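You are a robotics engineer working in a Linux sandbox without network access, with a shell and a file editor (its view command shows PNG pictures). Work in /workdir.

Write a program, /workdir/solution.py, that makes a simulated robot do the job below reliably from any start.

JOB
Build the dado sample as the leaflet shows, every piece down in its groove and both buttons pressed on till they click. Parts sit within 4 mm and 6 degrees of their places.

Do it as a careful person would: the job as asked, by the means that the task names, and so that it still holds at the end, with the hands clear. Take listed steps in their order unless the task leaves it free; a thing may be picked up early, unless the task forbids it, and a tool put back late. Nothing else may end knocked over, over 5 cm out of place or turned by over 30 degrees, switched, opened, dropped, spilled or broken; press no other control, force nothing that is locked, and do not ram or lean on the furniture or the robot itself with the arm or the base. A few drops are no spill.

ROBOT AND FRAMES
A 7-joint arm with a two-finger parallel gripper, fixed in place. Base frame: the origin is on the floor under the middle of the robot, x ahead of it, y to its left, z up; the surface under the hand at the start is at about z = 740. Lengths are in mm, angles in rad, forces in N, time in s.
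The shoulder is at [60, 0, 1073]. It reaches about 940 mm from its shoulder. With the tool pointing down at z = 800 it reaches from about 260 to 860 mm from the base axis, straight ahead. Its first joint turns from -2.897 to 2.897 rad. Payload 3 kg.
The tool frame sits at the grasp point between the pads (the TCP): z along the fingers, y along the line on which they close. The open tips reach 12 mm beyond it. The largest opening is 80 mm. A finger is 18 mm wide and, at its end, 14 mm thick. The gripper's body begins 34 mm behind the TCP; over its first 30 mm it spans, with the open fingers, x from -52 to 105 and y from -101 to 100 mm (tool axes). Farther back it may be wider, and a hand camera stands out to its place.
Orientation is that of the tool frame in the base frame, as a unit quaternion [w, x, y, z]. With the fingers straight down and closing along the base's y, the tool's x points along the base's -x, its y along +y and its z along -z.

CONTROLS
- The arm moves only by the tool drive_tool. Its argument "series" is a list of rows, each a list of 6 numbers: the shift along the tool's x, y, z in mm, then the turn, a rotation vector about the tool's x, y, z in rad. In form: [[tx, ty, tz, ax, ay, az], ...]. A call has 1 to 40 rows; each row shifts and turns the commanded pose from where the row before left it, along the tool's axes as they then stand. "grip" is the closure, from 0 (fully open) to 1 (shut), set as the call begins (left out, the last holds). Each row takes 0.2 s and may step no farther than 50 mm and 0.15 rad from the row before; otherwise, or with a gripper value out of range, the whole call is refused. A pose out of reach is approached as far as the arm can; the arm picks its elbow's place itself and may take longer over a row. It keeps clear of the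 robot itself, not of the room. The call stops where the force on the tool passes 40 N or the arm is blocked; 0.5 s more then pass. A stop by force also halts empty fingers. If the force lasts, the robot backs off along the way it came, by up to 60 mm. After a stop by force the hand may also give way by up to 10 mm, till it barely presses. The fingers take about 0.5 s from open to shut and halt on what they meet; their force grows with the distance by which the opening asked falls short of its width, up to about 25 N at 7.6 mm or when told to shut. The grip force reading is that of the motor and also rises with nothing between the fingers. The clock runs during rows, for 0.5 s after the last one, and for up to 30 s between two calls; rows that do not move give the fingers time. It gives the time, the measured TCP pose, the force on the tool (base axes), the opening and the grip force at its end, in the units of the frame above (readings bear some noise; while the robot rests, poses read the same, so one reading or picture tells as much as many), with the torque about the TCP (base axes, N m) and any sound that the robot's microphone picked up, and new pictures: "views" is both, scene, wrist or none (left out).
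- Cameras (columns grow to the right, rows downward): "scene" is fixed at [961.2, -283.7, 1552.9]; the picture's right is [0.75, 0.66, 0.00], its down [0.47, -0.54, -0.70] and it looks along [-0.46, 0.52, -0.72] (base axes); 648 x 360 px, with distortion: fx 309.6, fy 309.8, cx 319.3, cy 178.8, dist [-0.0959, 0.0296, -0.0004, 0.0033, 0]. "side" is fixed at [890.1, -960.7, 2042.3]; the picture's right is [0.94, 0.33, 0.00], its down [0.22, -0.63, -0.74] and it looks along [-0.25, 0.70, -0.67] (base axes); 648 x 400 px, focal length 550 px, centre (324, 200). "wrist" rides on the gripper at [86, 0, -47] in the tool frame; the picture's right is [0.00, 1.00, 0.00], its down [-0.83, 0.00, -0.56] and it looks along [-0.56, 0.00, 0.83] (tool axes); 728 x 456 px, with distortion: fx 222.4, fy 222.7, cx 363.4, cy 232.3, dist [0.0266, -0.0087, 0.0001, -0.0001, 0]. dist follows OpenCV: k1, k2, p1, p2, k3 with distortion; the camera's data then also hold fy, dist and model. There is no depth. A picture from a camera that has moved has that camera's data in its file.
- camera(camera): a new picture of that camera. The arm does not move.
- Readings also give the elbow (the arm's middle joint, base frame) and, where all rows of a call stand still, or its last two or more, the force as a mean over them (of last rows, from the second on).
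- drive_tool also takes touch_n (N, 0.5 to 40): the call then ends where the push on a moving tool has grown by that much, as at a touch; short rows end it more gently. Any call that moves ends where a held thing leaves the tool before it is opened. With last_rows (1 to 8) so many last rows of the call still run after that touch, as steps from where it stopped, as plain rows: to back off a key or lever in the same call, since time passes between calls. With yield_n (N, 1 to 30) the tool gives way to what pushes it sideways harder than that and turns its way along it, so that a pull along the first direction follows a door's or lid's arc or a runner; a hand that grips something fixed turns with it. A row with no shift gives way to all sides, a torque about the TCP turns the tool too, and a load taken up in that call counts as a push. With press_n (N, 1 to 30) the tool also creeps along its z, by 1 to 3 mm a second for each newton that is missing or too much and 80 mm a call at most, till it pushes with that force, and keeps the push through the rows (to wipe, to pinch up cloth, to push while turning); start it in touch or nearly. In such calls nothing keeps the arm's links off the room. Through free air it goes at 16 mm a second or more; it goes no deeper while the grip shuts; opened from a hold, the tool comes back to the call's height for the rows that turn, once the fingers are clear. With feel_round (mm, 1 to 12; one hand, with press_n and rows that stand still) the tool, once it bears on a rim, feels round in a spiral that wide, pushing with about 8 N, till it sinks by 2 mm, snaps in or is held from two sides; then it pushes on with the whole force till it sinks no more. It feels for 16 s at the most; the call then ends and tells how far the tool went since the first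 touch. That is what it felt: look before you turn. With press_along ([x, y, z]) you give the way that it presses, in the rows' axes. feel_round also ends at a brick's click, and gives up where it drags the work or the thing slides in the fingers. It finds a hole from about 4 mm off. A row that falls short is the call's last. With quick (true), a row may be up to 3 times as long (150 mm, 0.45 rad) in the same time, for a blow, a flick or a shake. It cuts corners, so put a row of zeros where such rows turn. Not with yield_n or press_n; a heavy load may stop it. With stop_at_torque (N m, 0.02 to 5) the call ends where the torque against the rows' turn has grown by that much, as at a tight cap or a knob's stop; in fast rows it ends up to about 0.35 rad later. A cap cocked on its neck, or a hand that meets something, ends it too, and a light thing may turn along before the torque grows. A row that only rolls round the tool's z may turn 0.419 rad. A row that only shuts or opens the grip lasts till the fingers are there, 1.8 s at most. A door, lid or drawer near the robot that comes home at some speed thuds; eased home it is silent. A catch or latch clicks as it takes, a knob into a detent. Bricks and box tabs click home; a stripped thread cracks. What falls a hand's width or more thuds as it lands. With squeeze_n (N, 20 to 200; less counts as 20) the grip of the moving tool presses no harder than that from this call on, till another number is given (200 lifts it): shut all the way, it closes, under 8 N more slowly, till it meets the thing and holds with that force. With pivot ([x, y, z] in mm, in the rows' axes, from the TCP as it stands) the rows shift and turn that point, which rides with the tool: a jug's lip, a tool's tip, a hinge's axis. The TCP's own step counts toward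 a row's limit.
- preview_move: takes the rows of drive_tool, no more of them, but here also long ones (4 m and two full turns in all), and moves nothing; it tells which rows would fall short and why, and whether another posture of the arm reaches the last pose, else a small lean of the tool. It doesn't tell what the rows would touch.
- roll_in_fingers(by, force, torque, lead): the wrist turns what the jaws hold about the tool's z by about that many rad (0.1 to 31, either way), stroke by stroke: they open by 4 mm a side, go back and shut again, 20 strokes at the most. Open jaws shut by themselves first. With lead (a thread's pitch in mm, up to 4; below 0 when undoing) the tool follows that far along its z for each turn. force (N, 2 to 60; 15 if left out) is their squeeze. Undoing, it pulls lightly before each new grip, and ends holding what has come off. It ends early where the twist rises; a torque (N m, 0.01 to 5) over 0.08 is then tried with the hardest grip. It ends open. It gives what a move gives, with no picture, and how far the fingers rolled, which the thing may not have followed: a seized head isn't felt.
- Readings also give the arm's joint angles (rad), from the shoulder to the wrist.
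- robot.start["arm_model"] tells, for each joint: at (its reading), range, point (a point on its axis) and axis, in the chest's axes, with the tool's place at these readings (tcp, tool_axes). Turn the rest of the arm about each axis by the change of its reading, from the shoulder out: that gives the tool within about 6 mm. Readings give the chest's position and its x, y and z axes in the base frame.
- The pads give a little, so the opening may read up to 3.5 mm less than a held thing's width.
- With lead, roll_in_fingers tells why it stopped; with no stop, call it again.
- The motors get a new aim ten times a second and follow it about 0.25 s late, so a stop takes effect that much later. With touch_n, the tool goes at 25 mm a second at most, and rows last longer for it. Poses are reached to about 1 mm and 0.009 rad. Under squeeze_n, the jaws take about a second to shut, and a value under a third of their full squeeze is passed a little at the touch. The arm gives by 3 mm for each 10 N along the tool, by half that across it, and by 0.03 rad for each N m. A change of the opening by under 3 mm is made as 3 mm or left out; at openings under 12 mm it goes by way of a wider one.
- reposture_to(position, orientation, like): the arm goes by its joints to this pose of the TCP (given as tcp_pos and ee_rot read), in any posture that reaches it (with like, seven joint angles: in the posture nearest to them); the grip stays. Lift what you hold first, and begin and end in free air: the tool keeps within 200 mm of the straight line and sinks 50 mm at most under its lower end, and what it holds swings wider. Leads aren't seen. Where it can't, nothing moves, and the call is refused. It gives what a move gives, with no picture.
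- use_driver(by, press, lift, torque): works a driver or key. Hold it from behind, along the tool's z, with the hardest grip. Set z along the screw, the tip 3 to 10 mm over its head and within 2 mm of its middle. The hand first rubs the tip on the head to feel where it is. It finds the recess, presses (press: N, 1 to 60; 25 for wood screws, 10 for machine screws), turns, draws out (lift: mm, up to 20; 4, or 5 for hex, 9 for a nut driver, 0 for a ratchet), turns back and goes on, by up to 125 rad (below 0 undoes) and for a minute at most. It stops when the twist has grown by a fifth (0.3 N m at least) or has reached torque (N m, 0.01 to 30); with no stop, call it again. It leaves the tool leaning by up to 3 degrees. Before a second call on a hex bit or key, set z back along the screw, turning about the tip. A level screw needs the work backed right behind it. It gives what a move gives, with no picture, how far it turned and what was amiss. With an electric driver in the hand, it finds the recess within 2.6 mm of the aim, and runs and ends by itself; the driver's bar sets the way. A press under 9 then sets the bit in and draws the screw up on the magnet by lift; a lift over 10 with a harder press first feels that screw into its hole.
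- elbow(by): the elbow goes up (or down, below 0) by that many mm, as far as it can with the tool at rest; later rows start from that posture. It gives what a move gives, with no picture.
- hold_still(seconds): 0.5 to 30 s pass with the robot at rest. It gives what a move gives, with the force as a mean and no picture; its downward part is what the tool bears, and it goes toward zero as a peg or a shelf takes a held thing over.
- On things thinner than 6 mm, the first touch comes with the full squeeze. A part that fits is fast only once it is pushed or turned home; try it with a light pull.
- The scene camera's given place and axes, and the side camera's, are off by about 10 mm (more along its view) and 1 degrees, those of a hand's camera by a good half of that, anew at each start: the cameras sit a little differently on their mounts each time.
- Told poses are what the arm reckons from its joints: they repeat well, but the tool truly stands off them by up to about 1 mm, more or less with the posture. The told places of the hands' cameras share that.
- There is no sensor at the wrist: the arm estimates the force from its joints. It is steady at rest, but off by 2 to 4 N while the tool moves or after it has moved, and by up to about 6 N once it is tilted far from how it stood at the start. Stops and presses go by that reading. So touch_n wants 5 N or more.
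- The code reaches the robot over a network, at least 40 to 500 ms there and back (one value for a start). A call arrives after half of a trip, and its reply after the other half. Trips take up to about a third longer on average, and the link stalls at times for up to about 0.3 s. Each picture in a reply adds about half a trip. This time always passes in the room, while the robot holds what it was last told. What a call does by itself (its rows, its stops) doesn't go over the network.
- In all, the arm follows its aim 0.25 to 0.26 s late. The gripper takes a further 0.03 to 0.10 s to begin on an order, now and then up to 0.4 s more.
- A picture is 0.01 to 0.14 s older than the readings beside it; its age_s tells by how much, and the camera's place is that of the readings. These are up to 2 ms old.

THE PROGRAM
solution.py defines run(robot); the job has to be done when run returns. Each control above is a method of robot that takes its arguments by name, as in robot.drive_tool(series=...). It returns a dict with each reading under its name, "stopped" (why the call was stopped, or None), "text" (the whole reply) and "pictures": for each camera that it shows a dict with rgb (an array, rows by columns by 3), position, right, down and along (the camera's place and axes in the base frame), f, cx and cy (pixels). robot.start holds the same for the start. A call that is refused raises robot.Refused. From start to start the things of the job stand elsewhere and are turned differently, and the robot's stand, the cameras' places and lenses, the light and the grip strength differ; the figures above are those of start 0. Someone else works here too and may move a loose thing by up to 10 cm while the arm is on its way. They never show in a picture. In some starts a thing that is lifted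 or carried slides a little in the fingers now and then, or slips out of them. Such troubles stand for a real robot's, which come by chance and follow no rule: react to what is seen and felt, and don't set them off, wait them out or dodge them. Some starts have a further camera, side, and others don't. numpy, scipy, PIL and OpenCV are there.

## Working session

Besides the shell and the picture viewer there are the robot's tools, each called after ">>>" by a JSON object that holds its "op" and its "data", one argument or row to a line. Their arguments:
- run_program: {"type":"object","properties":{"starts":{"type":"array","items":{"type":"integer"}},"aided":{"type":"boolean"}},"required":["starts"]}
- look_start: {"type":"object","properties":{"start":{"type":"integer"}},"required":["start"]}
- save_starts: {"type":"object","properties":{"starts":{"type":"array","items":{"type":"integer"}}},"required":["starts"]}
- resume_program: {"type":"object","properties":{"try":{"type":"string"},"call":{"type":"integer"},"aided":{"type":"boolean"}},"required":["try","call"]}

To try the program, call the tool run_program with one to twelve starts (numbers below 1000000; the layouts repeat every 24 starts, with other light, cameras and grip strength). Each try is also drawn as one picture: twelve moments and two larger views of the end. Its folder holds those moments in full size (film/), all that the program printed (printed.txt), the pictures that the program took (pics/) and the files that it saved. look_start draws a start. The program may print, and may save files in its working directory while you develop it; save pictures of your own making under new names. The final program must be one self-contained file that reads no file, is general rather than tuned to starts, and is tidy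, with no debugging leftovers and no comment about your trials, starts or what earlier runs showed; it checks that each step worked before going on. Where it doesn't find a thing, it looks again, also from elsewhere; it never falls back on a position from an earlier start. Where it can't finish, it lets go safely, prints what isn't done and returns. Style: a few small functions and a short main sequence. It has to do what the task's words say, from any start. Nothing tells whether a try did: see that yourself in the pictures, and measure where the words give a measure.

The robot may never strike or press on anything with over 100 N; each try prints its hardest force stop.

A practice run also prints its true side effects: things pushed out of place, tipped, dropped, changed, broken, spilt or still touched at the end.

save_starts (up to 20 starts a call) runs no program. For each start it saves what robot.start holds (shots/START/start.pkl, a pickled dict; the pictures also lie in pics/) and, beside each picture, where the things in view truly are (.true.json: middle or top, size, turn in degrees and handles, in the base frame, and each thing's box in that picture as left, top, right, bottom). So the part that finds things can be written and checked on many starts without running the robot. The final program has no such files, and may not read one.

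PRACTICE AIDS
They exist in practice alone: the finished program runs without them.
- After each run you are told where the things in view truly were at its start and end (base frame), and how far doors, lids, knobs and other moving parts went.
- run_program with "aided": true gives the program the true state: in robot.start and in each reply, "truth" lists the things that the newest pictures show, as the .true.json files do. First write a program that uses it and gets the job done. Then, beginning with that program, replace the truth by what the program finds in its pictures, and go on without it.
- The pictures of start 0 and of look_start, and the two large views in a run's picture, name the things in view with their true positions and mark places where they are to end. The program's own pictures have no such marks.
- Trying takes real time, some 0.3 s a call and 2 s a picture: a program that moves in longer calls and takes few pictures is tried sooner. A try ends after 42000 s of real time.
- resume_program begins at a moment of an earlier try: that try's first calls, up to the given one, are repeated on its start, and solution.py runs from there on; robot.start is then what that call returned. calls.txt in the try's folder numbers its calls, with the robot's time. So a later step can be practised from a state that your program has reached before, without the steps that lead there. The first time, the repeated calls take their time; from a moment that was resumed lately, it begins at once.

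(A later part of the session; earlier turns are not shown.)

```bash
cd /workdir && cat src/a_geom.py src/b_shapes.py src/b2_kit.py src/b3_parts.py src/c_arm.py
```

```text
"""Builds the dado sample in the leaflet's order.

The hand's camera finds the kit and each part by laying models of their edges on its pictures. A planner chooses a hold
for each part, with regrasps where one hold won't do. Each part is measured again in the fingers, lowered into its groove
by touch and seen to sit; the buttons are pressed till they click. What is dropped or moved is looked for and taken again.
"""
import contextlib
import copy
import functools
import itertools
from collections import namedtuple

import cv2
import numpy as np
from numpy.linalg import inv
from scipy import ndimage
from scipy.spatial import ConvexHull, cKDTree
from scipy.spatial.transform import Rotation

X, Y, Z = np.eye(3)


# ---------------------------------------------------------------- geometry

def unit(v):
    return v / np.linalg.norm(v, axis=-1, keepdims=True)


def frame(pos=(0, 0, 0), rot=None):
    """A 4x4 pose from a position and a rotation (matrix or rotation vector)."""
    T = np.eye(4)
    T[:3, 3] = pos
    if rot is not None:
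        rot = np.asarray(rot, float)
        T[:3, :3] = rot if rot.ndim == 2 else cv2.Rodrigues(rot)[0]
    return T


def turned(axis, degrees):
    return frame(rot=np.radians(degrees) * np.asarray(axis, float))


def shifted(T, by):
    return frame(by) @ T


def apply(T, points):
    return np.asarray(points, float) @ T[:3, :3].T + T[:3, 3]


def rotvec(R):
    return Rotation.from_matrix(R[:3, :3]).as_rotvec()


def apart(A, B):
    """Distance (mm) and angle (degrees) between two poses."""
    return np.linalg.norm(A[:3, 3] - B[:3, 3]), np.degrees(np.linalg.norm(rotvec(inv(A) @ B)))


def between(A, B, mm=4.0, degrees=0.7):
    """Poses along the straight way from A (left out) to B."""
    dist, angle = apart(A, B)
    n = int(max(1, np.ceil(dist / mm), np.ceil(angle / degrees)))
    turn = rotvec(inv(A) @ B)
    return [frame(A[:3, 3] + (B[:3, 3] - A[:3, 3]) * k, (A @ frame(rot=turn * k))[:3, :3])
            for k in np.arange(1, n + 1) / n]


class Boxes:
    """A set of oriented boxes: middles c, axes R and half sizes h."""

    def __init__(self, c, R, h):
        self.c, self.R, self.h = c, R, h

    @staticmethod
    def of(spans):
        """From rows of (x0, x1, y0, y1, z0, z1)."""
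        s = np.array(spans, float).reshape(-1, 3, 2)
        return Boxes(s.mean(2), np.tile(np.eye(3), (len(s), 1, 1)), np.ptp(s, axis=2) / 2)

    @staticmethod
    def join(sets):
        sets = [Boxes.of([])] + list(sets)
        return Boxes(*(np.concatenate([getattr(s, k) for s in sets]) for k in "cRh"))

    def at(self, T):
        return Boxes(apply(T, self.c), T[:3, :3] @ self.R, self.h)

    def take(self, which):
        return Boxes(self.c[which], self.R[which], self.h[which])

    def grown(self, by):
        return Boxes(self.c, self.R, self.h + by)

    def corners(self):
        signs = np.array(list(itertools.product((-1, 1), repeat=3)))
        return (self.c[:, None] + np.einsum("bij,bkj->bki", self.R, signs * self.h[:, None])).reshape(-1, 3)

    def local(self, points):
        return np.einsum("bji,nbj->nbi", self.R, points[:, None] - self.c)

    def depth(self, points):
        """How far each point lies outside the boxes (below 0: inside)."""
        return (np.abs(self.local(points)) - self.h).max(2).min(1, initial=1e3)

    def hides(self, eye, points, slack=0.6):
        """Which points have a box between them and the eye."""
        way, to_box = points - eye, self.c - eye
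        reach = np.linalg.norm(way, axis=1)
        n, b = np.nonzero((to_box ** 2).sum(1) - (way @ to_box.T / reach[:, None]) ** 2 < (self.h ** 2).sum(1))
        start, way = self.local(eye[None])[0][b], np.einsum("nji,nj->ni", self.R[b], way[n]) + 1e-9
        low, high = (-self.h[b] - start) / way, (self.h[b] - start) / way
        inside = np.minimum(np.maximum(low, high).min(1), 1) - np.maximum(np.minimum(low, high).max(1), 0)
        return np.bincount(n[inside * reach[n] > slack], minlength=len(points)) > 0

    def gap(self, other, far=30.0):
        """The least distance to other boxes by separating axes (below 0: overlap), far at most."""
        spread = [np.einsum("bij,bj->bi", np.abs(s.R), s.h) for s in (self, other)]
        i, j = np.nonzero((np.abs(self.c[:, None] - other.c) - spread[0][:, None] - spread[1] < far).all(2))
        if not len(i):
            return far
        A, B = self.R[i].transpose(0, 2, 1), other.R[j].transpose(0, 2, 1)
        axes = np.concatenate([A, B, np.cross(A[:, :, None], B[:, None]).reshape(-1, 9, 3)], 1)
        size = np.linalg.norm(axes, axis=2)
        span = np.abs(axes @ (self.c[i] - other.c[j])[:, :, None])
        span -= np.abs(axes @ self.R[i]) @ self.h[i][:, :, None] + np.abs(axes @ other.R[j]) @ other.h[j][:, :, None]
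        return min(far, np.where(size > 1e-3, span[:, :, 0] / np.maximum(size, 1e-3), -1e9).max(1).min())


NOTHING = Boxes.of([])


# ---------------------------------------------------------------- shapes

def carve(spans, cuts):
    """Boxes that are left of the spans when the cuts are taken out."""
    spans = [np.array(s, float).reshape(3, 2) for s in spans]
    for cut in np.array(cuts, float).reshape(-1, 3, 2):
        left = []
        for s in spans:
            if (np.minimum(s[:, 1], cut[:, 1]) <= np.maximum(s[:, 0], cut[:, 0])).any():
                left.append(s)
                continue
            for axis, end in itertools.product((2, 1, 0), (0, 1)):
                if s[axis, 0] < cut[axis, end] < s[axis, 1]:
                    left.append(s.copy())
                    left[-1][axis, 1 - end] = s[axis, end] = cut[axis, end]
        spans = left
    return spans


def along_edge(a, b, pitch):
    n = int(np.clip(np.linalg.norm(b - a) / pitch, 1, 36))
    return a + (b - a) * ((np.arange(n) + 0.5) / n)[:, None]


def prism(profile, half):
    """Corners of a (y, z) profile drawn out along x."""
    return [(x, y, z) for x in (-half, half) for y, z in profile]


def lathe(profile, sides=20):
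    """Corners of a (radius, z) profile turned about z."""
    return [(r * np.cos(a), r * np.sin(a), z) for r, z in profile for a in np.arange(sides) * 2 * np.pi / sides]


class Shape:
    """A thing made of boxes less cuts, of convex hulls, and of round holes (x, y, z, radius, facing) drawn on it.

    It keeps points on its edges, each with the edge's way and the normals of the two faces that meet there.
    """

    def __init__(self, spans=(), cuts=(), hulls=(), holes=(), pitch=3.0, bulk=None):
        self.solid = Boxes.of(carve(spans, cuts))
        self.bulk = Boxes.join([self.solid, Boxes.of(bulk or [np.c_[np.min(h, 0), np.max(h, 0)] for h in hulls])])
        rows = [*self._box_edges([*spans, *cuts], pitch), *self._hull_edges(hulls, pitch), *self._rims(holes)]
        self.points, self.ways, self.face_a, self.face_b = np.array(rows).transpose(1, 0, 2)
        self.crease = (self.face_a * self.face_b).sum(1) < 0.77
        self.corners = np.concatenate([self.solid.corners(), *hulls])
        self.corners = self.corners[ConvexHull(self.corners).vertices]
        self.low, self.high = self.corners.min(0), self.corners.max(0)
        self.middle, self.size = (self.low + self.high) / 2, self.high - self.low

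    def _box_edges(self, spans, pitch):
        quarters = np.array([(1, 1), (1, -1), (-1, -1), (-1, 1)])
        for s, k in itertools.product(np.array(spans, float).reshape(-1, 3, 2), range(3)):
            i, j = (k + 1) % 3, (k + 2) % 3
            across = np.eye(3)[[i, j]]
            for corner in itertools.product(s[i], s[j]):
                ends = np.array(corner) @ across + np.outer(s[k], np.eye(3)[k])
                for p in along_edge(*ends, pitch):
                    filled = self.solid.depth(p + 0.2 * quarters @ across) < 1e-6
                    if filled.sum() % 2:
                        out = -quarters[filled].sum(0)
                        yield p, np.eye(3)[k], out[0] * across[0], out[1] * across[1]

    def _hull_edges(self, hulls, pitch):
        for corners in hulls:
            hull = ConvexHull(corners)
            for f, k in itertools.product(range(len(hull.simplices)), range(3)):
                g = hull.neighbors[f, k]
                normals = hull.equations[[f, g], :3]
                if f < g and normals[0] @ normals[1] < 0.9999:
                    a, b = hull.points[np.delete(hull.simplices[f], k)]
                    points = along_edge(a, b, pitch)
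                    yield from ((p, unit(b - a), *normals) for p in points[self.solid.depth(points) > 0.1])

    @staticmethod
    def _rims(holes):
        for (x, y, z, r, facing), a in itertools.product(holes, np.arange(16) * np.pi / 8):
            out = np.array([np.cos(a), np.sin(a), 0])
            yield (x, y, z) + r * out, np.cross(Z, out), facing * Z, np.zeros(3)

    def facing(self, eye, index):
        """Those of the indexed edge points that show as an edge to an eye given in the shape's frame."""
        to_eye = unit(eye - self.points[index])
        a, b = (to_eye * self.face_a[index]).sum(1), (to_eye * self.face_b[index]).sum(1)
        return index[np.where(self.crease[index], np.maximum(a, b) > 0.05, a * b < 0)]


# ---------------------------------------------------------------- the kit (mm; x along the base, y to its back, z up from the board)

def both_ends(span):
    return [span, (-span[1], -span[0], *span[2:])]


TABLE_Z, BOARD_THICK = 740.0, 12.0
RACK_X, RACK_YS = 265.0, (-200, -140, -80, -20)
BOARD_SPAN = (-430, 430, -265, 65, -BOARD_THICK, 0)
TABLE_SPAN = (-610, 610, -322, 505, -BOARD_THICK - 40, -BOARD_THICK)
BOARD = Shape([BOARD_SPAN])
FITTINGS = Shape(
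    [BOARD_SPAN, *both_ends((235, 295, -225, 25, 0, 18)), *both_ends((334.5, 386.5, -98, -62, 0, 14)),
     *both_ends((334.5, 386.5, -16, 36, 0, 22))],
    [*[s for y in RACK_YS for s in both_ends((244, 286, y - 6.6, y + 6.6, 0, 18))],
     *both_ends((344.2, 376.6, -88.6, -71.4, 0, 14)), *both_ends((351, 370, -2.6, 22.6, 0, 22))], pitch=4,
    bulk=both_ends((98, 122, -85.4, -79, 0, 13)) + both_ends((98, 122, -105, -98.6, 0, 13)))
BASE = Shape(
    [(-185, 185, -55, 40, 0, 30)],
    [(-146.5, 146.5, -6.6, 6.6, 18, 30), (-136.8, 136.8, -23, -9.8, 20, 30), (-133.8, 133.8, -41, -25.8, 25, 30),
     *both_ends((146.5, 165.5, -12.5, 12.5, 8, 30)), *both_ends((139.9, 172.1, -35.6, -18.4, 20, 30))], pitch=3)


class Kind:
    """A sort of part. Its origin is the middle of its foot, z is up and its front looks to -y.

    spots: x, y and z values of where the pads may sit. alike: turns that leave it as it was.
    flips: turns after which it fills about the same room. faces: the ways in which it comes to rest.
    ends: the ways in which it only just stands.
    """

    def __init__(self, name, colour, shape, spots=(), alike=(), lean=None):
        self.name, self.colour, self.shape, self.spots, self.round = name, colour, shape, spots, len(alike) > 1
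        self.long = shape.size[0] > 100
        self.alike, self.flips = [np.eye(4)] + [self.about_middle(turn) for turn in alike], [np.eye(4)]
        for R in () if lean else Rotation.create_group("O").as_matrix():
            flip = self.about_middle(frame(rot=R))
            if np.abs(np.abs(R) @ shape.size - shape.size).max() < 6.5 and not any(self.same(flip, f) for f in self.flips):
                self.flips.append(flip)
        ups = [turned(X, lean)] if lean else [turned(X, a) for a in (0, 90, 180, 270)] + [turned(Y, 90), turned(Y, 270)]
        self.faces = [up[:3, :3] for up in ups if lean or self.round or self.footing(up) > 1 / 12]
        self.ends = [up[:3, :3] for up in ups if self.long and 1 / 25 < self.footing(up) <= 1 / 12]

    def footing(self, turn):
        """The angle by which the part, put down turned like this, may be tipped before it falls over."""
        corners = apply(turn, self.shape.corners - self.shape.middle)
        foot = corners[corners[:, 2] < corners[:, 2].min() + 0.1, :2]
        margin = min(*foot.max(0), *-foot.min(0))
        return (margin > 3.5) * margin / corners[:, 2].max()

    def same(self, A, B, mm=3.0, degrees=10.0):
        """Whether two poses of such a part are as good as one."""
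        A, B = (T @ frame(self.shape.middle) for T in (A, B))
        if self.round:
            return apart(A, B)[0] < mm and A[:3, 2] @ B[:3, 2] > np.cos(np.radians(degrees))
        return any(np.less(apart(A @ frame(rot=like[:3, :3]), B), (mm, degrees)).all() for like in self.alike)

    def down_in(self, pose, home):
        """Whether a part in this pose is at home with all of its foot."""
        rise = (apply(pose, self.shape.corners) - home[:3, 3]) @ home[:3, 2]
        return self.same(pose, home, 4, 6) and rise.max() < self.shape.size[2] + 3

    def unrolled(self, pose):
        """The same pose, with a round part that lies on its side turned so that its x axis is level."""
        on_side = self.round and abs(pose[2, 2]) < 0.8
        return pose @ turned(Z, on_side * np.degrees(np.arctan2(-pose[2, 0], pose[2, 1])))

    def about_middle(self, turn):
        return frame(self.shape.middle) @ turn @ frame(-self.shape.middle)


SHOE = Kind("shoe moulding", "cream",
            Shape(hulls=[prism([(7, 0), (-7, 0), (-7, 9), (-4.4, 14.4), (1.6, 18.3), (7, 19)], 133)], pitch=1.5),
            ((52, -52, 80, -80), (-3.5,), (15.5, 11)))
SKIRTING = Kind("skirting board", "green",
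                Shape(hulls=[prism([(6, 0), (-6, 0), (-6, 38.3), (2, 48), (6, 48)], 136)], pitch=1.5,
                      bulk=[(-136, 136, -6, 6, 0, 41), (-136, 136, -3.8, 6, 41, 44.5), (-136, 136, -1, 6, 44.5, 48)]),
                ((55, -55, 85, -85), (-4.5, 4.5), (35, 24)))
POST = Kind("post", "cream",
            Shape([(-18, 18, -15, 15, 22, 150), (-9, 9, -12, 12, 0, 22)], both_ends((9, 18, -6.5, 6.5, 22, 150)),
                  [lathe([(5, 150), (5, 175.5), (3, 178)])], pitch=2),
            ((0, -10, 10, -17, 17), (0, -7, 7, -14, 14), (144, 120, 95, 65, 40, 26)), [turned(Z, 180)])
PLINTH = Kind("plinth block", "green",
              Shape(hulls=[prism([(6, 0), (-6, 0)], 13.5) + prism([(8, 2), (-8, 2), (-8, 59), (8, 59)], 15.5)
                           + prism([(5, 62), (-5, 62)], 12.3)], pitch=2),
              ((0, -7, 7, -15, 15), (0, -4, 4, -7.5, 7.5), (52, 56, 44, 31, 18, 7)), [turned(Z, 180)])
BEADBOARD = Kind("beadboard", "green",
                 Shape([(-20.2, 6, -6, 6, 0, 122), (6, 15.2, -4.3, 4.3, 0, 122), (15.2, 20.2, -1.9, 1.9, 0, 122)],
                       [(-20.2, -14.7, -2.6, 2.6, 0, 122)],
                       [[(x, side * y, z) for x, y in ((7.6, 6), (12, 6), (15.1, 4.2)) for side in (-1, 1) for z in (0, 122)]], pitch=2),
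                 ((-2, -7, 4, -16, 11), (0, -4, 4, -7.5, 7.5), (108, 115, 96, 80, 61, 119)), [turned(X, 180)])
TOP_RAIL = Kind("top rail", "cream",
                Shape([(-136.5, 136.5, -12, 12, 0, 28), (-145, 145, -5.5, 5.5, 14, 28)], [(-136.5, 136.5, -6.6, 6.6, 0, 10)],
                      pitch=2),
                ((55, -55, 85, -85), (-4, 4), (17, 21, 9)), [turned(Z, 180)])
CHAIR_RAIL = Kind("chair rail", "green",
                  Shape(hulls=[prism([(18, 0), (-17, 0), (-28, 9.3), (-28, 14.3), (-23.7, 18), (18, 18)], 185)],
                        holes=[(x, 0, z, 5.8, up) for x in (-156, 156) for z, up in ((18, 1), (0, -1))]),
                  ((0,), (-5,), (12, 15, 18, 20, 6, 0)))
BUTTON = Kind("button", "red",
              Shape(hulls=[lathe([(11, 0), (11, 12.6), (10.6, 13.6), (7.4, 16.9), (6.5, 17.3)])], holes=[(0, 0, 0, 5, -1)]),
              ((0,), (0, -3, 3, -6, 6), (11.5, 14, 6.5, 3, 16.5, 0, -3)), [turned(Z, angle) for angle in range(30, 360, 30)])
LEAFLET = Kind("leaflet", "paper", Shape([(-210, 210, 0, 297, -2, 0), (-2, 2, -6, 0, -2, 0)], pitch=10), lean=60)


# The leaflet's steps: what, where its foot belongs, and the heights above that at which it enters something.
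STEPS = [(SHOE, (0, -33.4, 25), (5,)), (SKIRTING, (0, -16.4, 20), (10,)),
         *[(POST, (x, 0, 8), (38, 22)) for x in (-156, 156)], *[(PLINTH, (x, -27, 20), (138, 10)) for x in (-156, 156)],
         (BEADBOARD, (-126, 0, 18), (140, 12)), *[(BEADBOARD, (x, 0, 18), (122, 12)) for x in range(-90, 91, 36)],
         (BEADBOARD, (126, 0, 18), (140, 122, 12)), (TOP_RAIL, (0, 0, 130), (28, 14)), (CHAIR_RAIL, (0, 0, 158), (28,)),
         *[(BUTTON, (x, 0, 176), (10,)) for x in (-156, 156)]]


# ---------------------------------------------------------------- the arm

HEAD, WRIST_OFFSET = 207.0, 88.0  # the sixth joint lies this far behind and beside the TCP
ROBOT_FOOT = Boxes.of([(-150, 200, -150, 150, 0, 1250)])
PALM = Boxes.of([(-21, 21, -102, 102, -46, -34), (-26, 26, -104, 104, -62, -46), (-32, 32, -104, 104, -105, -62),
                 (-52, -30, -18, 18, -84, -41), (70, 108, -18, 18, -80, -38), (20, 90, -8, 8, -108, -58),
                 (-45, 45, -45, 45, -165, -100), (-33, 33, -100, 0, -145, -100)])
OPEN_TIPS = Shape(hulls=[list(itertools.product((8.98, 9), (49.2 * side, 54.15 * side), (-5.7, 9.3))) for side in (-1, 1)],
                  pitch=2)


def finger_boxes(opening):
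    rows = []
    for side in (-1, 1):
        for half, inner, outer, z0, z1 in ((9, 0, 14.5, -6, 12), (10, 1, 21, -13, -6), (10.5, 3, 27, -36, -13)):
            rows.append((-half, half, side * (opening / 2 + inner), side * (opening / 2 + outer), z0, z1))
    return Boxes.of(rows)


def tips_at(point, turn, opening):
    """The tool's pose, turned like this, that has the middle of the fingers' lowest face or edge at a point."""
    tips = finger_boxes(opening).at(turn).corners()
    return shifted(turn, point - tips[tips[:, 2] < tips[:, 2].min() + 0.1].mean(0))


@functools.lru_cache
def hand_boxes(opening):
    return Boxes.join([PALM, finger_boxes(opening)])


class Kinematics:
    """The arm's joints, from the model that the robot tells."""

    def __init__(self, start):
        model = start["arm_model"]
        chest = frame(start["chest position"], np.array(start["chest axes"]).T)
        self.at = np.array(model["at"])
        self.low, self.high = np.array(model["range"]).T
        self.points = apply(chest, model["point"])
        self.axes = unit(np.array(model["axis"]) @ chest[:3, :3].T)
        self.tool = chest @ frame(model["tcp"], Rotation.from_matrix(np.array(model["tool_axes"]).T).as_matrix())

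    def chain(self, q):
        """The tool's pose and each joint's point and axis."""
        T, points, axes = np.eye(4), [], []
        for p, a, angle in zip(self.points, self.axes, q - self.at):
            points.append(T[:3, :3] @ p + T[:3, 3])
            axes.append(T[:3, :3] @ a)
            step = frame(rot=a * angle)
            step[:3, 3] = p - step[:3, :3] @ p
            T = T @ step
        return T @ self.tool, np.array(points), np.array(axes)

    def margin(self, q):
        return min((q - self.low).min(), (self.high - q).min())

    def solve(self, goal, q, easing=0):
        """Joint angles near q that reach the goal, drawn off their limits for some rounds; None if there are none."""
        q = np.array(q, float)
        for k in range(easing + 20):
            T, points, axes = self.chain(q)
            miss = np.r_[(goal[:3, 3] - T[:3, 3]) / 300, cv2.Rodrigues(goal[:3, :3] @ T[:3, :3].T)[0][:, 0]]
            if np.abs(miss).max() < 2e-3 and k >= easing:
                return q
            J = np.r_[np.cross(axes, T[:3, 3] - points).T / 300, axes.T]
            back = J.T @ inv(J @ J.T + 1e-3 * np.eye(6))
            ease = np.maximum(self.low + 0.35 - q, 0) - np.maximum(q - self.high + 0.35, 0)
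            ease[2] -= 0.2 * q[2]
            step = back @ miss + (ease - back @ J @ ease) * (k < easing)
            q = np.clip(q + step / max(1, np.abs(step).max() / 0.5), self.low, self.high)
        return None

    def within_reach(self, tools):
        """Whether the stretched arm, 717 mm from shoulder to wrist, would get to these tool poses."""
        head = tools[..., :3, 3] - HEAD * tools[..., :3, 2] - self.points[1]
        along = (head * tools[..., :3, 2]).sum(-1)
        return np.hypot(np.sqrt((head ** 2).sum(-1) - along ** 2) - WRIST_OFFSET, along) < 717

    def posture(self, goal):
        """Joint angles, with the elbow up, for a tool pose; None if it is out of reach."""
        wrist = apply(goal, -HEAD * Z) - self.points[1]
        q = np.array([np.arctan2(wrist[1], wrist[0]), 0.3, 0, 1.9, 0, 0.8, 0])
        twist = (inv(self.chain(q)[0]) @ goal)[:3, :3]
        roll = np.arctan2(twist[1, 0] - twist[0, 1], twist[0, 0] + twist[1, 1])
        middle = (self.low[6] + self.high[6]) / 2
        q[6] = np.clip((roll - middle + np.pi) % (2 * np.pi) - np.pi + middle, self.low[6], self.high[6])
        return self.solve(goal, q, 10) if self.within_reach(goal) else None

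    def strain(self, q):
        """How awkward a posture is, with the elbow swung out or a joint near its end; infinite if it won't do."""
        return np.inf if q is None or self.margin(q) < 0.08 else abs(q[2]) + 8 * max(0, 0.25 - self.margin(q))

    def links(self, q):
        """Boxes round the wrist and the forearm."""
        T, points, axes = self.chain(q)
        head, forearm = apply(T, -HEAD * Z), unit(np.cross(axes[5], axes[4]))
        wrist_axes = np.c_[np.cross(axes[5], axes[6]), axes[5], axes[6]]
        return Boxes(np.array([head, points[5], points[5] - 130 * axes[4]]),
                     np.array([wrist_axes, wrist_axes, np.c_[forearm, axes[4], axes[5]]]),
                     np.array([(48, 65, 58), (52, 95, 55), (58, 170, 105)], float))
```

```bash
cd /workdir && cat src/e_vision.py src/f_find.py src/g_arm.py
```

```text
# ---------------------------------------------------------------- seeing

def camera_pose(data):
    return frame(data["position"], Rotation.from_matrix(np.c_[data["right"], data["down"], data["along"]]).as_matrix())


def sample(image, px):
    """The image's values at these pixels."""
    flat = px.reshape(-1, 2).astype(np.float32)
    padded = np.resize(flat, (len(flat) // 1024 * 1024 + 1024, 2)).reshape(-1, 1024, 2)
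    values = cv2.remap(image, padded, None, cv2.INTER_LINEAR, borderMode=cv2.BORDER_REPLICATE)
    return values.reshape(-1, *image.shape[2:])[:len(flat)].reshape(px.shape[:-1] + image.shape[2:])


class Picture:
    """A picture from the hand, the poses of its camera and of the tool, and the boxes of the hand that block its view."""

    def __init__(self, data, tool, opening):
        self.pose, self.tool = camera_pose(data), tool
        self.blockers = Boxes.join([finger_boxes(opening).grown(1.5), PALM.take([0])]).at(tool)
        self.focal = np.array([data["f"], data.get("fy", data["f"])])
        self.centre = np.array([data["cx"], data["cy"]], float)
        self.dist = np.array(data.get("dist", np.zeros(5)), float)
        self.rgb = np.ascontiguousarray(data["rgb"])
        self.size = np.array(self.rgb.shape[1::-1])
        self.smooth = cv2.GaussianBlur(self.rgb.astype(np.float32), (0, 0), 0.6)

    def move(self, motion):
        self.pose, self.tool, self.blockers = motion @ self.pose, motion @ self.tool, self.blockers.at(motion)

    def project(self, points):
        """Pixels of points in the base frame, and which of them lie in the picture."""
        to_camera = inv(self.pose).astype(points.dtype)
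        x, y, z = to_camera[:3, :3] @ points.reshape(-1, 3).T + to_camera[:3, 3:]
        x, y = x / np.maximum(z, 1), y / np.maximum(z, 1)
        r2 = np.minimum(x * x + y * y, 4)
        k1, k2, p1, p2, k3 = self.dist.tolist()
        stretch = 1 + r2 * (k1 + r2 * (k2 + r2 * k3)) + 2 * (p1 * y + p2 * x)
        (fx, fy), (cx, cy), (width, height) = self.focal.tolist(), self.centre.tolist(), self.size.tolist()
        u, v = (x * stretch + p2 * r2) * fx + cx, (y * stretch + p1 * r2) * fy + cy
        seen = (z > 1) & (r2 < 2.9) & (u > 4) & (v > 4) & (u < width - 5) & (v < height - 5)
        return np.stack([u, v], 1).reshape(*points.shape[:-1], 2), seen.reshape(points.shape[:-1])

    def rays(self, px):
        """The directions, in the base frame, in which these pixels look."""
        flat = cv2.undistortPoints(((px - self.centre) / self.focal).reshape(-1, 1, 2), np.eye(3), self.dist)
        return unit(np.c_[flat[:, 0], np.ones(len(flat))]).reshape(*px.shape[:-1], 3) @ self.pose[:3, :3].T

    def render(self, boxes):
        """For each pixel the distance to the nearest of the boxes, and the number of the face hit: three to a box."""
        rays = self.rays(np.stack(np.meshgrid(*(np.arange(0.5, n, 2) for n in self.size)), -1))
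        depth, number = np.full(rays.shape[:2], 1e4), np.full(rays.shape[:2], -1)
        corners, starts = boxes.corners().reshape(-1, 8, 3), boxes.local(self.pose[None, :3, 3])[0]
        ahead = ((corners - self.pose[:3, 3]) @ self.pose[:3, 2]).min(1) > 5
        for k, px in enumerate(self.project(corners)[0] / 2):
            (x0, y0), (x1, y1) = np.clip([px.min(0) - 4, px.max(0) + 5], 0, 1e4).astype(int)
            window = np.s_[y0:y1, x0:x1] if ahead[k] else np.s_[:, :]
            way = np.moveaxis(rays[window] @ boxes.R[k], 2, 0) + 1e-9
            middle, half = -starts[k][:, None, None] / way, boxes.h[k][:, None, None] / np.abs(way)
            enter = (middle - half).max(0)
            hit = (enter < (middle + half).min(0)) & (enter > 0) & (enter < depth[window])
            depth[window][hit], number[window][hit] = enter[hit], 3 * k + (middle - half).argmax(0)[hit]
        return (image.repeat(2, 0).repeat(2, 1)[:self.size[1], :self.size[0]] for image in (depth, number))

    def edge_near(self, px, normal, reach):
        """The distance along the normal to the likeliest edge, and that edge's strength (0: none)."""
        steps = np.arange(-reach - 1, reach + 1.01, 0.5)
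        side = normal[:, ::-1] * (1, -1)
        line = px[:, None] + steps[:, None] * normal[:, None]
        colour = sum(sample(self.smooth, line + k * side[:, None]) for k in (-1, 0, 1)) / 3
        slope = np.linalg.norm(colour[:, 2:] - colour[:, :-2], axis=2)
        before, peak, after = slope[:, :-2], slope[:, 1:-1], slope[:, 2:]
        strength = peak / (0.05 * colour.mean((1, 2))[:, None] + 3) * ((peak >= before) & (peak > after))
        k = (np.minimum(strength, 3) ** 0.7 * np.exp(-(steps[2:-2] / reach) ** 2)).argmax(1)
        before, peak, after, strength = (a[np.arange(len(k)), k] for a in (before, peak, after, strength))
        shift = 0.25 * (after - before) / np.maximum(2 * peak - before - after, 1e-6)
        return steps[2:-2][k] + np.clip(shift, -0.25, 0.25), strength


class Edges:
    """The edge points of some bodies (shape, pose) that a picture can show, in the base frame."""

    def __init__(self, picture, bodies, hiders=NOTHING, of_hand=False):
        self.picture, eye, rows = picture, picture.pose[:3, 3], []
        for shape, pose in bodies:
            index = np.flatnonzero(picture.project(apply(pose, shape.points))[1])
            index = shape.facing(apply(inv(pose), eye), index)
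            rows.append(np.c_[apply(pose, shape.points[index]), shape.ways[index] @ pose[:3, :3].T])
        rows = np.concatenate(rows)
        hiders = Boxes.join([hiders, NOTHING if of_hand else picture.blockers, *(shape.solid.at(pose) for shape, pose in bodies)])
        rows = rows[~hiders.hides(eye, rows[:, :3])]
        self.points, self.ways = rows[:, :3], rows[:, 3:]

    def measure(self, motion, reach):
        """With the bodies moved: offsets (px) to the picture's edges, their weights, the points and px per mm."""
        points = apply(motion, self.points)
        px = self.picture.project(points)[0]
        slopes = np.stack([self.picture.project(points + 0.1 * e)[0] - px for e in np.eye(3)], 2) / 0.1
        tangent = np.einsum("nij,nj->ni", slopes, self.ways @ motion[:3, :3].T)
        normal = unit(tangent[:, ::-1] * (1, -1) + 1e-9)
        offset, strength = self.picture.edge_near(px, normal, reach)
        weight = np.clip(strength - 0.6, 0, 1.5) / 1.5 / (1 + (offset / (0.3 * reach)) ** 2) ** 2
        return offset, weight, points, np.einsum("ni,nij->nj", normal, slopes)


def rates(pivot, points, push):
    """How the offsets change with a shift along and a turn about the pivot's axes."""
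    push = push @ pivot[:3, :3]
    return np.c_[push, np.cross(apply(inv(pivot), points), push)]


def nudge(step):
    return frame(step[:3], step[3:])


def improve(total, spread, J, offset, weight):
    """A least-squares step for unknowns that have moved by total so far and are known to within spread."""
    stiff = 1 / np.asarray(spread, float) ** 2
    return np.linalg.solve(J.T @ (J * weight[:, None]) + np.diag(stiff), J.T @ (weight * offset) - stiff * total)


def align(bodies, pictures, hiders, pivot, spread, reaches, start=(0,) * 6):
    """The motion that lays the bodies' edges on those in the pictures; spread is what it may be, about the pivot."""
    edges = [Edges(picture, bodies, hiders) for picture in pictures]
    total = np.array(start, float)
    motion = pivot @ nudge(total) @ inv(pivot)
    for reach in reaches:
        offset, weight, points, push = map(np.concatenate, zip(*(e.measure(motion, reach) for e in edges)))
        total += improve(total, spread, rates(motion @ pivot, points, push), offset, weight)
        motion = pivot @ nudge(total) @ inv(pivot)
    return motion


def calibrate(pictures, kit):
    """From pictures with open fingers: the correction of the camera's seat, the kit's pose, and how well it then shows."""
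    told, total = [picture.pose for picture in pictures], np.zeros(12)
    spread = (10, 10, 10, 0.02, 0.02, 0.02, 30, 30, 0.5, 0.001, 0.001, 0.05)
    for shapes, reaches, tip_reaches in (([BOARD], (30, 30, 24, 20, 16, 12, 10, 8, 6, 4), ()), ([FITTINGS, BASE], (4, 3, 3, 2), ()),
                                         ([FITTINGS, BASE], (4, 4, 3, 3, 2, 2, 1.5, 1.5), (16, 12, 8, 6, 4, 3, 2, 2))):
        pose = kit @ nudge(total[6:])
        edges = [Edges(picture, [(shape, pose) for shape in shapes]) for picture in pictures]
        tips = [Edges(picture, [(OPEN_TIPS, picture.tool)], of_hand=True) for picture in pictures]
        for reach, tip_reach in itertools.zip_longest(reaches, tip_reaches):
            now, rows = kit @ nudge(total[6:]), []
            for e in edges:
                offset, weight, points, push = e.measure(now @ inv(pose), reach)
                rows.append((np.c_[-rates(e.picture.pose, points, push), rates(now, points, push)], offset, weight))
            shown = np.concatenate([row[2] for row in rows]).mean()
            for e in tips if tip_reach else ():
                offset, weight, points, push = e.measure(np.eye(4), tip_reach)
                rows.append((np.c_[-rates(e.picture.pose, points, push), np.zeros((len(points), 6))], offset, 4 * weight))
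            total += improve(total, spread, *map(np.concatenate, zip(*rows)))
            for picture, T in zip(pictures, told):
                picture.pose = T @ nudge(total[:6])
    for picture, T in zip(pictures, told):
        picture.pose = T
    return nudge(total[:6]), kit @ nudge(total[6:]), shown


def register(picture, fixed, loose, hiders, slack, reaches):
    """How well all shows, the motion that lays all bodies on the picture's edges, and that of the loose ones on top of it."""
    groups, total = [Edges(picture, bodies, hiders) for bodies in (fixed, loose)], np.zeros(12)
    spread, pivots = [0.5] * 3 + [0.0015] * 3 + [slack, slack, 1e-3, 1e-5, 1e-5, slack / 200], (picture.tool, loose[0][1])
    common = own = np.eye(4)
    for reach in reaches:
        rows = []
        for edges, motion, is_loose in zip(groups, (common, common @ own), (0, 1)):
            offset, weight, points, push = edges.measure(motion, reach)
            rows.append((np.c_[rates(pivots[0], points, push), is_loose * rates(pivots[1], points, push)], offset, weight))
        total += improve(total, spread, *map(np.concatenate, zip(*rows)))
        common, own = (pivot @ nudge(part) @ inv(pivot) for pivot, part in zip(pivots, total.reshape(2, 6)))
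    return weight.sum() / (len(weight) + 100), common, own


def support(bodies, pictures, hiders=NOTHING, reach=2.5):
    """For each edge point of the bodies that a picture can show, how well it does show (0 to 1)."""
    return np.concatenate([Edges(p, bodies, hiders).measure(np.eye(4), reach)[1] for p in pictures])


def spot_board(pictures):
    """The board's rough pose: a warm oblong with blue table all round it, its long side towards the robot."""
    cell = 10.0
    xs = np.arange(-1100, 1400, cell)
    ground = np.stack([*np.meshgrid(xs, xs), np.full((len(xs),) * 2, TABLE_Z + BOARD_THICK)], -1)
    warmth, count = 0.0, 0.5
    for picture in pictures:
        px, seen = picture.project(ground)
        rgb = sample(picture.smooth, px)
        warmth = warmth + seen * np.tanh(12 * (rgb[..., 0] - rgb[..., 2]) / (rgb.sum(-1) + 60))
        count = count + seen
    warmth = (warmth / count).astype(np.float32)
    board = Boxes.of([BOARD_SPAN])
    dx, dy = np.meshgrid(*[np.arange(-52, 53) * cell] * 2)
    best = (-np.inf, None)
    for yaw in np.radians(np.arange(0, 180, 1.5)):
        out = np.maximum(np.abs(dx * np.cos(yaw) + dy * np.sin(yaw)) - board.h[0, 0],
                         np.abs(dy * np.cos(yaw) - dx * np.sin(yaw)) - board.h[0, 1])
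        inside, rim, ring = out < 0, (out < 0) & (out > -40), (out > 0) & (out < 40)
        pattern = 0.5 * inside / inside.sum() + 0.5 * rim / rim.sum() - ring / ring.sum()
        score = cv2.filter2D(warmth, -1, pattern.astype(np.float32), borderType=cv2.BORDER_CONSTANT)
        if score.max() > best[0]:
            best = (score.max(), frame(ground.reshape(-1, 3)[score.argmax()], yaw * Z))
    score, middle = best
    if middle[:2, 1] @ middle[:2, 3] < 0:
        middle = middle @ turned(Z, 180)
    return middle @ frame((0, -board.c[0, 1], 0)), score


def paced(poses, stride):
    """Some of the closely spaced poses, so that a move starts and ends gently, and a pause."""
    n = int(len(poses) / stride) + 1
    t = np.arange(1, n + 1) / n
    return [poses[int(k)] for k in np.ceil((3 - 2 * t) * t * t * len(poses) - 1e-9) - 1] + [poses[-1]]


def stepped(a, b, pitch):
    """Evenly spaced joint angles from a (left out) to b."""
    return np.linspace(a, b, int(np.ceil(np.abs(b - a).max() / pitch)) + 1)[1:]


class Arm:
    """The robot with what has been learnt of it: where its camera sits and how far its readings are off."""

    def __init__(self, robot):
        self.robot, self.reply, self.joints = robot, robot.start, Kinematics(robot.start)
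        self.drift, self.mount, self.clicks = np.eye(4), np.eye(4), 0
        self.camera = inv(self.told) @ camera_pose(robot.start["pictures"]["wrist"])

    @property
    def told(self):
        w, x, y, z = self.reply["ee_rot"]
        return frame(self.reply["tcp_pos"], Rotation.from_quat([x, y, z, w]).as_matrix())

    @property
    def pose(self):
        return self.drift @ self.told

    @property
    def opening(self):
        return self.reply["gripper_width"]

    def drive(self, aims, **options):
        """Leads the tool through these poses. False if it was stopped or fell short."""
        poses = [self.pose]
        for aim in aims:
            poses += between(poses[-1], aim, 48, 8.3)
        steps = [inv(a) @ b for a, b in zip(poses, poses[1:])]
        for k in range(0, len(steps), 40):
            rows = [[*step[:3, 3].tolist(), *rotvec(step).tolist()] for step in steps[k:k + 40]]
            self.reply = self.robot.drive_tool(series=rows, **options)
            self.clicks += any(sound in str(self.reply.get("heard")) for sound in ("snap", "click"))
            if self.reply["stopped"] or apart(self.pose, poses[k + len(rows)])[0] > 15:
                return False
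        return True

    def follow(self, legs, stride=7, **options):
        return self.drive([pose for leg in legs for pose in paced(leg, stride)], **options)

    def rise(self, by):
        return self.follow([between(self.pose, shifted(self.pose, by * Z))])

    def grip(self, opening):
        self.drive([self.pose], grip=float(np.clip(1 - opening / 80, 0, 1)), squeeze_n=60)

    def settle(self, goal, points=((0, 0, 0),), within=0.25):
        """Brings points that ride with the tool to their places. The joints stick, so each try comes from a little above."""
        for k in range(12):
            misses = apply(goal, points) - apply(self.pose, points)
            miss = misses.mean(0)
            askew = k < 6 and (apart(self.pose, goal)[1] > 0.35 or np.abs(misses - miss)[:, :2].max() > 1.5 * within)
            if np.abs(miss * (1, 1, 0.4)).max() < within and not askew:
                return
            aim = goal if askew else shifted(self.pose, miss)
            if not self.drive([shifted(aim, 2.5 * Z), aim, aim], touch_n=10):
                return

    def picture(self):
        """A picture from the hand. Its place is taken from the tool's, with which the camera's told place doesn't quite agree."""
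        self.reply = {**self.reply, **self.robot.camera(camera="wrist")}
        data = self.reply["pictures"]["wrist"]
        tool = frame(self.reply["tcp_pos"], (camera_pose(data) @ inv(self.camera))[:3, :3])
        picture = Picture(data, tool, self.opening)
        picture.pose = tool @ self.camera @ self.mount
        return picture

    def looking(self, target, lean, bearing, distance):
        """The tool's pose that points the camera at a target, leaning from straight down towards a bearing."""
        view = turned(Z, bearing) @ turned(Y, -lean) @ frame(rot=np.c_[Y, X, -Z])
        return frame(target) @ view @ frame((0, 0, -distance)) @ inv(self.camera)

    def crossing(self, goal, obstacles, load):
        """Postures from over the tool to over the goal, on the lowest way that keeps arm and load well clear."""
        joints, body = self.joints, Boxes.join([hand_boxes(self.opening), load])

        def clear(q):
            hand = body.at(joints.chain(q)[0])
            return min(hand.gap(ROBOT_FOOT), Boxes.join([hand, joints.links(q)]).gap(obstacles)) > 20
        ends, ways = [np.array(self.reply["joint angles"]), None], []
        for height in np.arange(min(self.pose[2, 3], goal[2, 3]), TABLE_Z + 560, 20):
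            here, there = (shifted(T, max(0, height - T[2, 3]) * Z) for T in (self.pose, goal))
            risen = joints.solve(here, ends[0])  # the elbow stays as it is while the tool goes up
            higher = risen if np.isfinite(joints.strain(risen)) else joints.posture(here), joints.posture(there)
            ends = [new if np.isfinite(joints.strain(new)) else old for old, new in zip(ends, higher)]
            if all(q is not None and clear(q) for q in ends):
                ways += [(height + 1500 * lift, np.array(ends) - lift * np.eye(7)[1], ends) for lift in (0, 0.15, 0.3, 0.5)]
                ways.sort(key=lambda way: way[0])
            while ways and (ways[0][0] <= height or height >= TABLE_Z + 540):
                _, lifted, (first, last) = ways.pop(0)
                knots = [first, *lifted, last]
                if all(clear(q) for a, b in zip(knots, knots[1:]) for q in stepped(a, b, 0.06)):
                    return [first] + [q for a, b in zip(knots, knots[1:]) for q in stepped(a, b, 0.8)]
        return None

    def travel(self, goal, hazards, load=NOTHING):
        """Goes up, across, clear of the widest hazards that leave a way, and down to the goal, gently at last. False if it can't."""
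        way = next(filter(None, (self.crossing(goal, obstacles, load) for obstacles in hazards)), None)
        risen = way is not None and self.rise(self.joints.chain(way[0])[0][2, 3] - self.pose[2, 3])
        if way is None or self.reply["stopped"]:
            return False
        for q in way[int(risen):]:
            T = self.joints.chain(q)[0]
            x, y, z, w = Rotation.from_matrix(T[:3, :3]).as_quat().tolist()
            try:
                self.reply = self.robot.reposture_to(position=T[:3, 3].tolist(), orientation=[w, x, y, z], like=q.tolist())
            except self.robot.Refused as refusal:
                print("REFUSED", refusal, q, self.reply["joint angles"])  # DEV
                return False
            if self.reply["stopped"]:
                return False
        body, down = Boxes.join([hand_boxes(self.opening), load]), between(self.pose, goal)
        free = list(itertools.takewhile(lambda T: body.at(T).gap(hazards[0]) > 15, down))
        return self.follow([free] * bool(free)) and self.drive(down[len(free):], touch_n=15)
```

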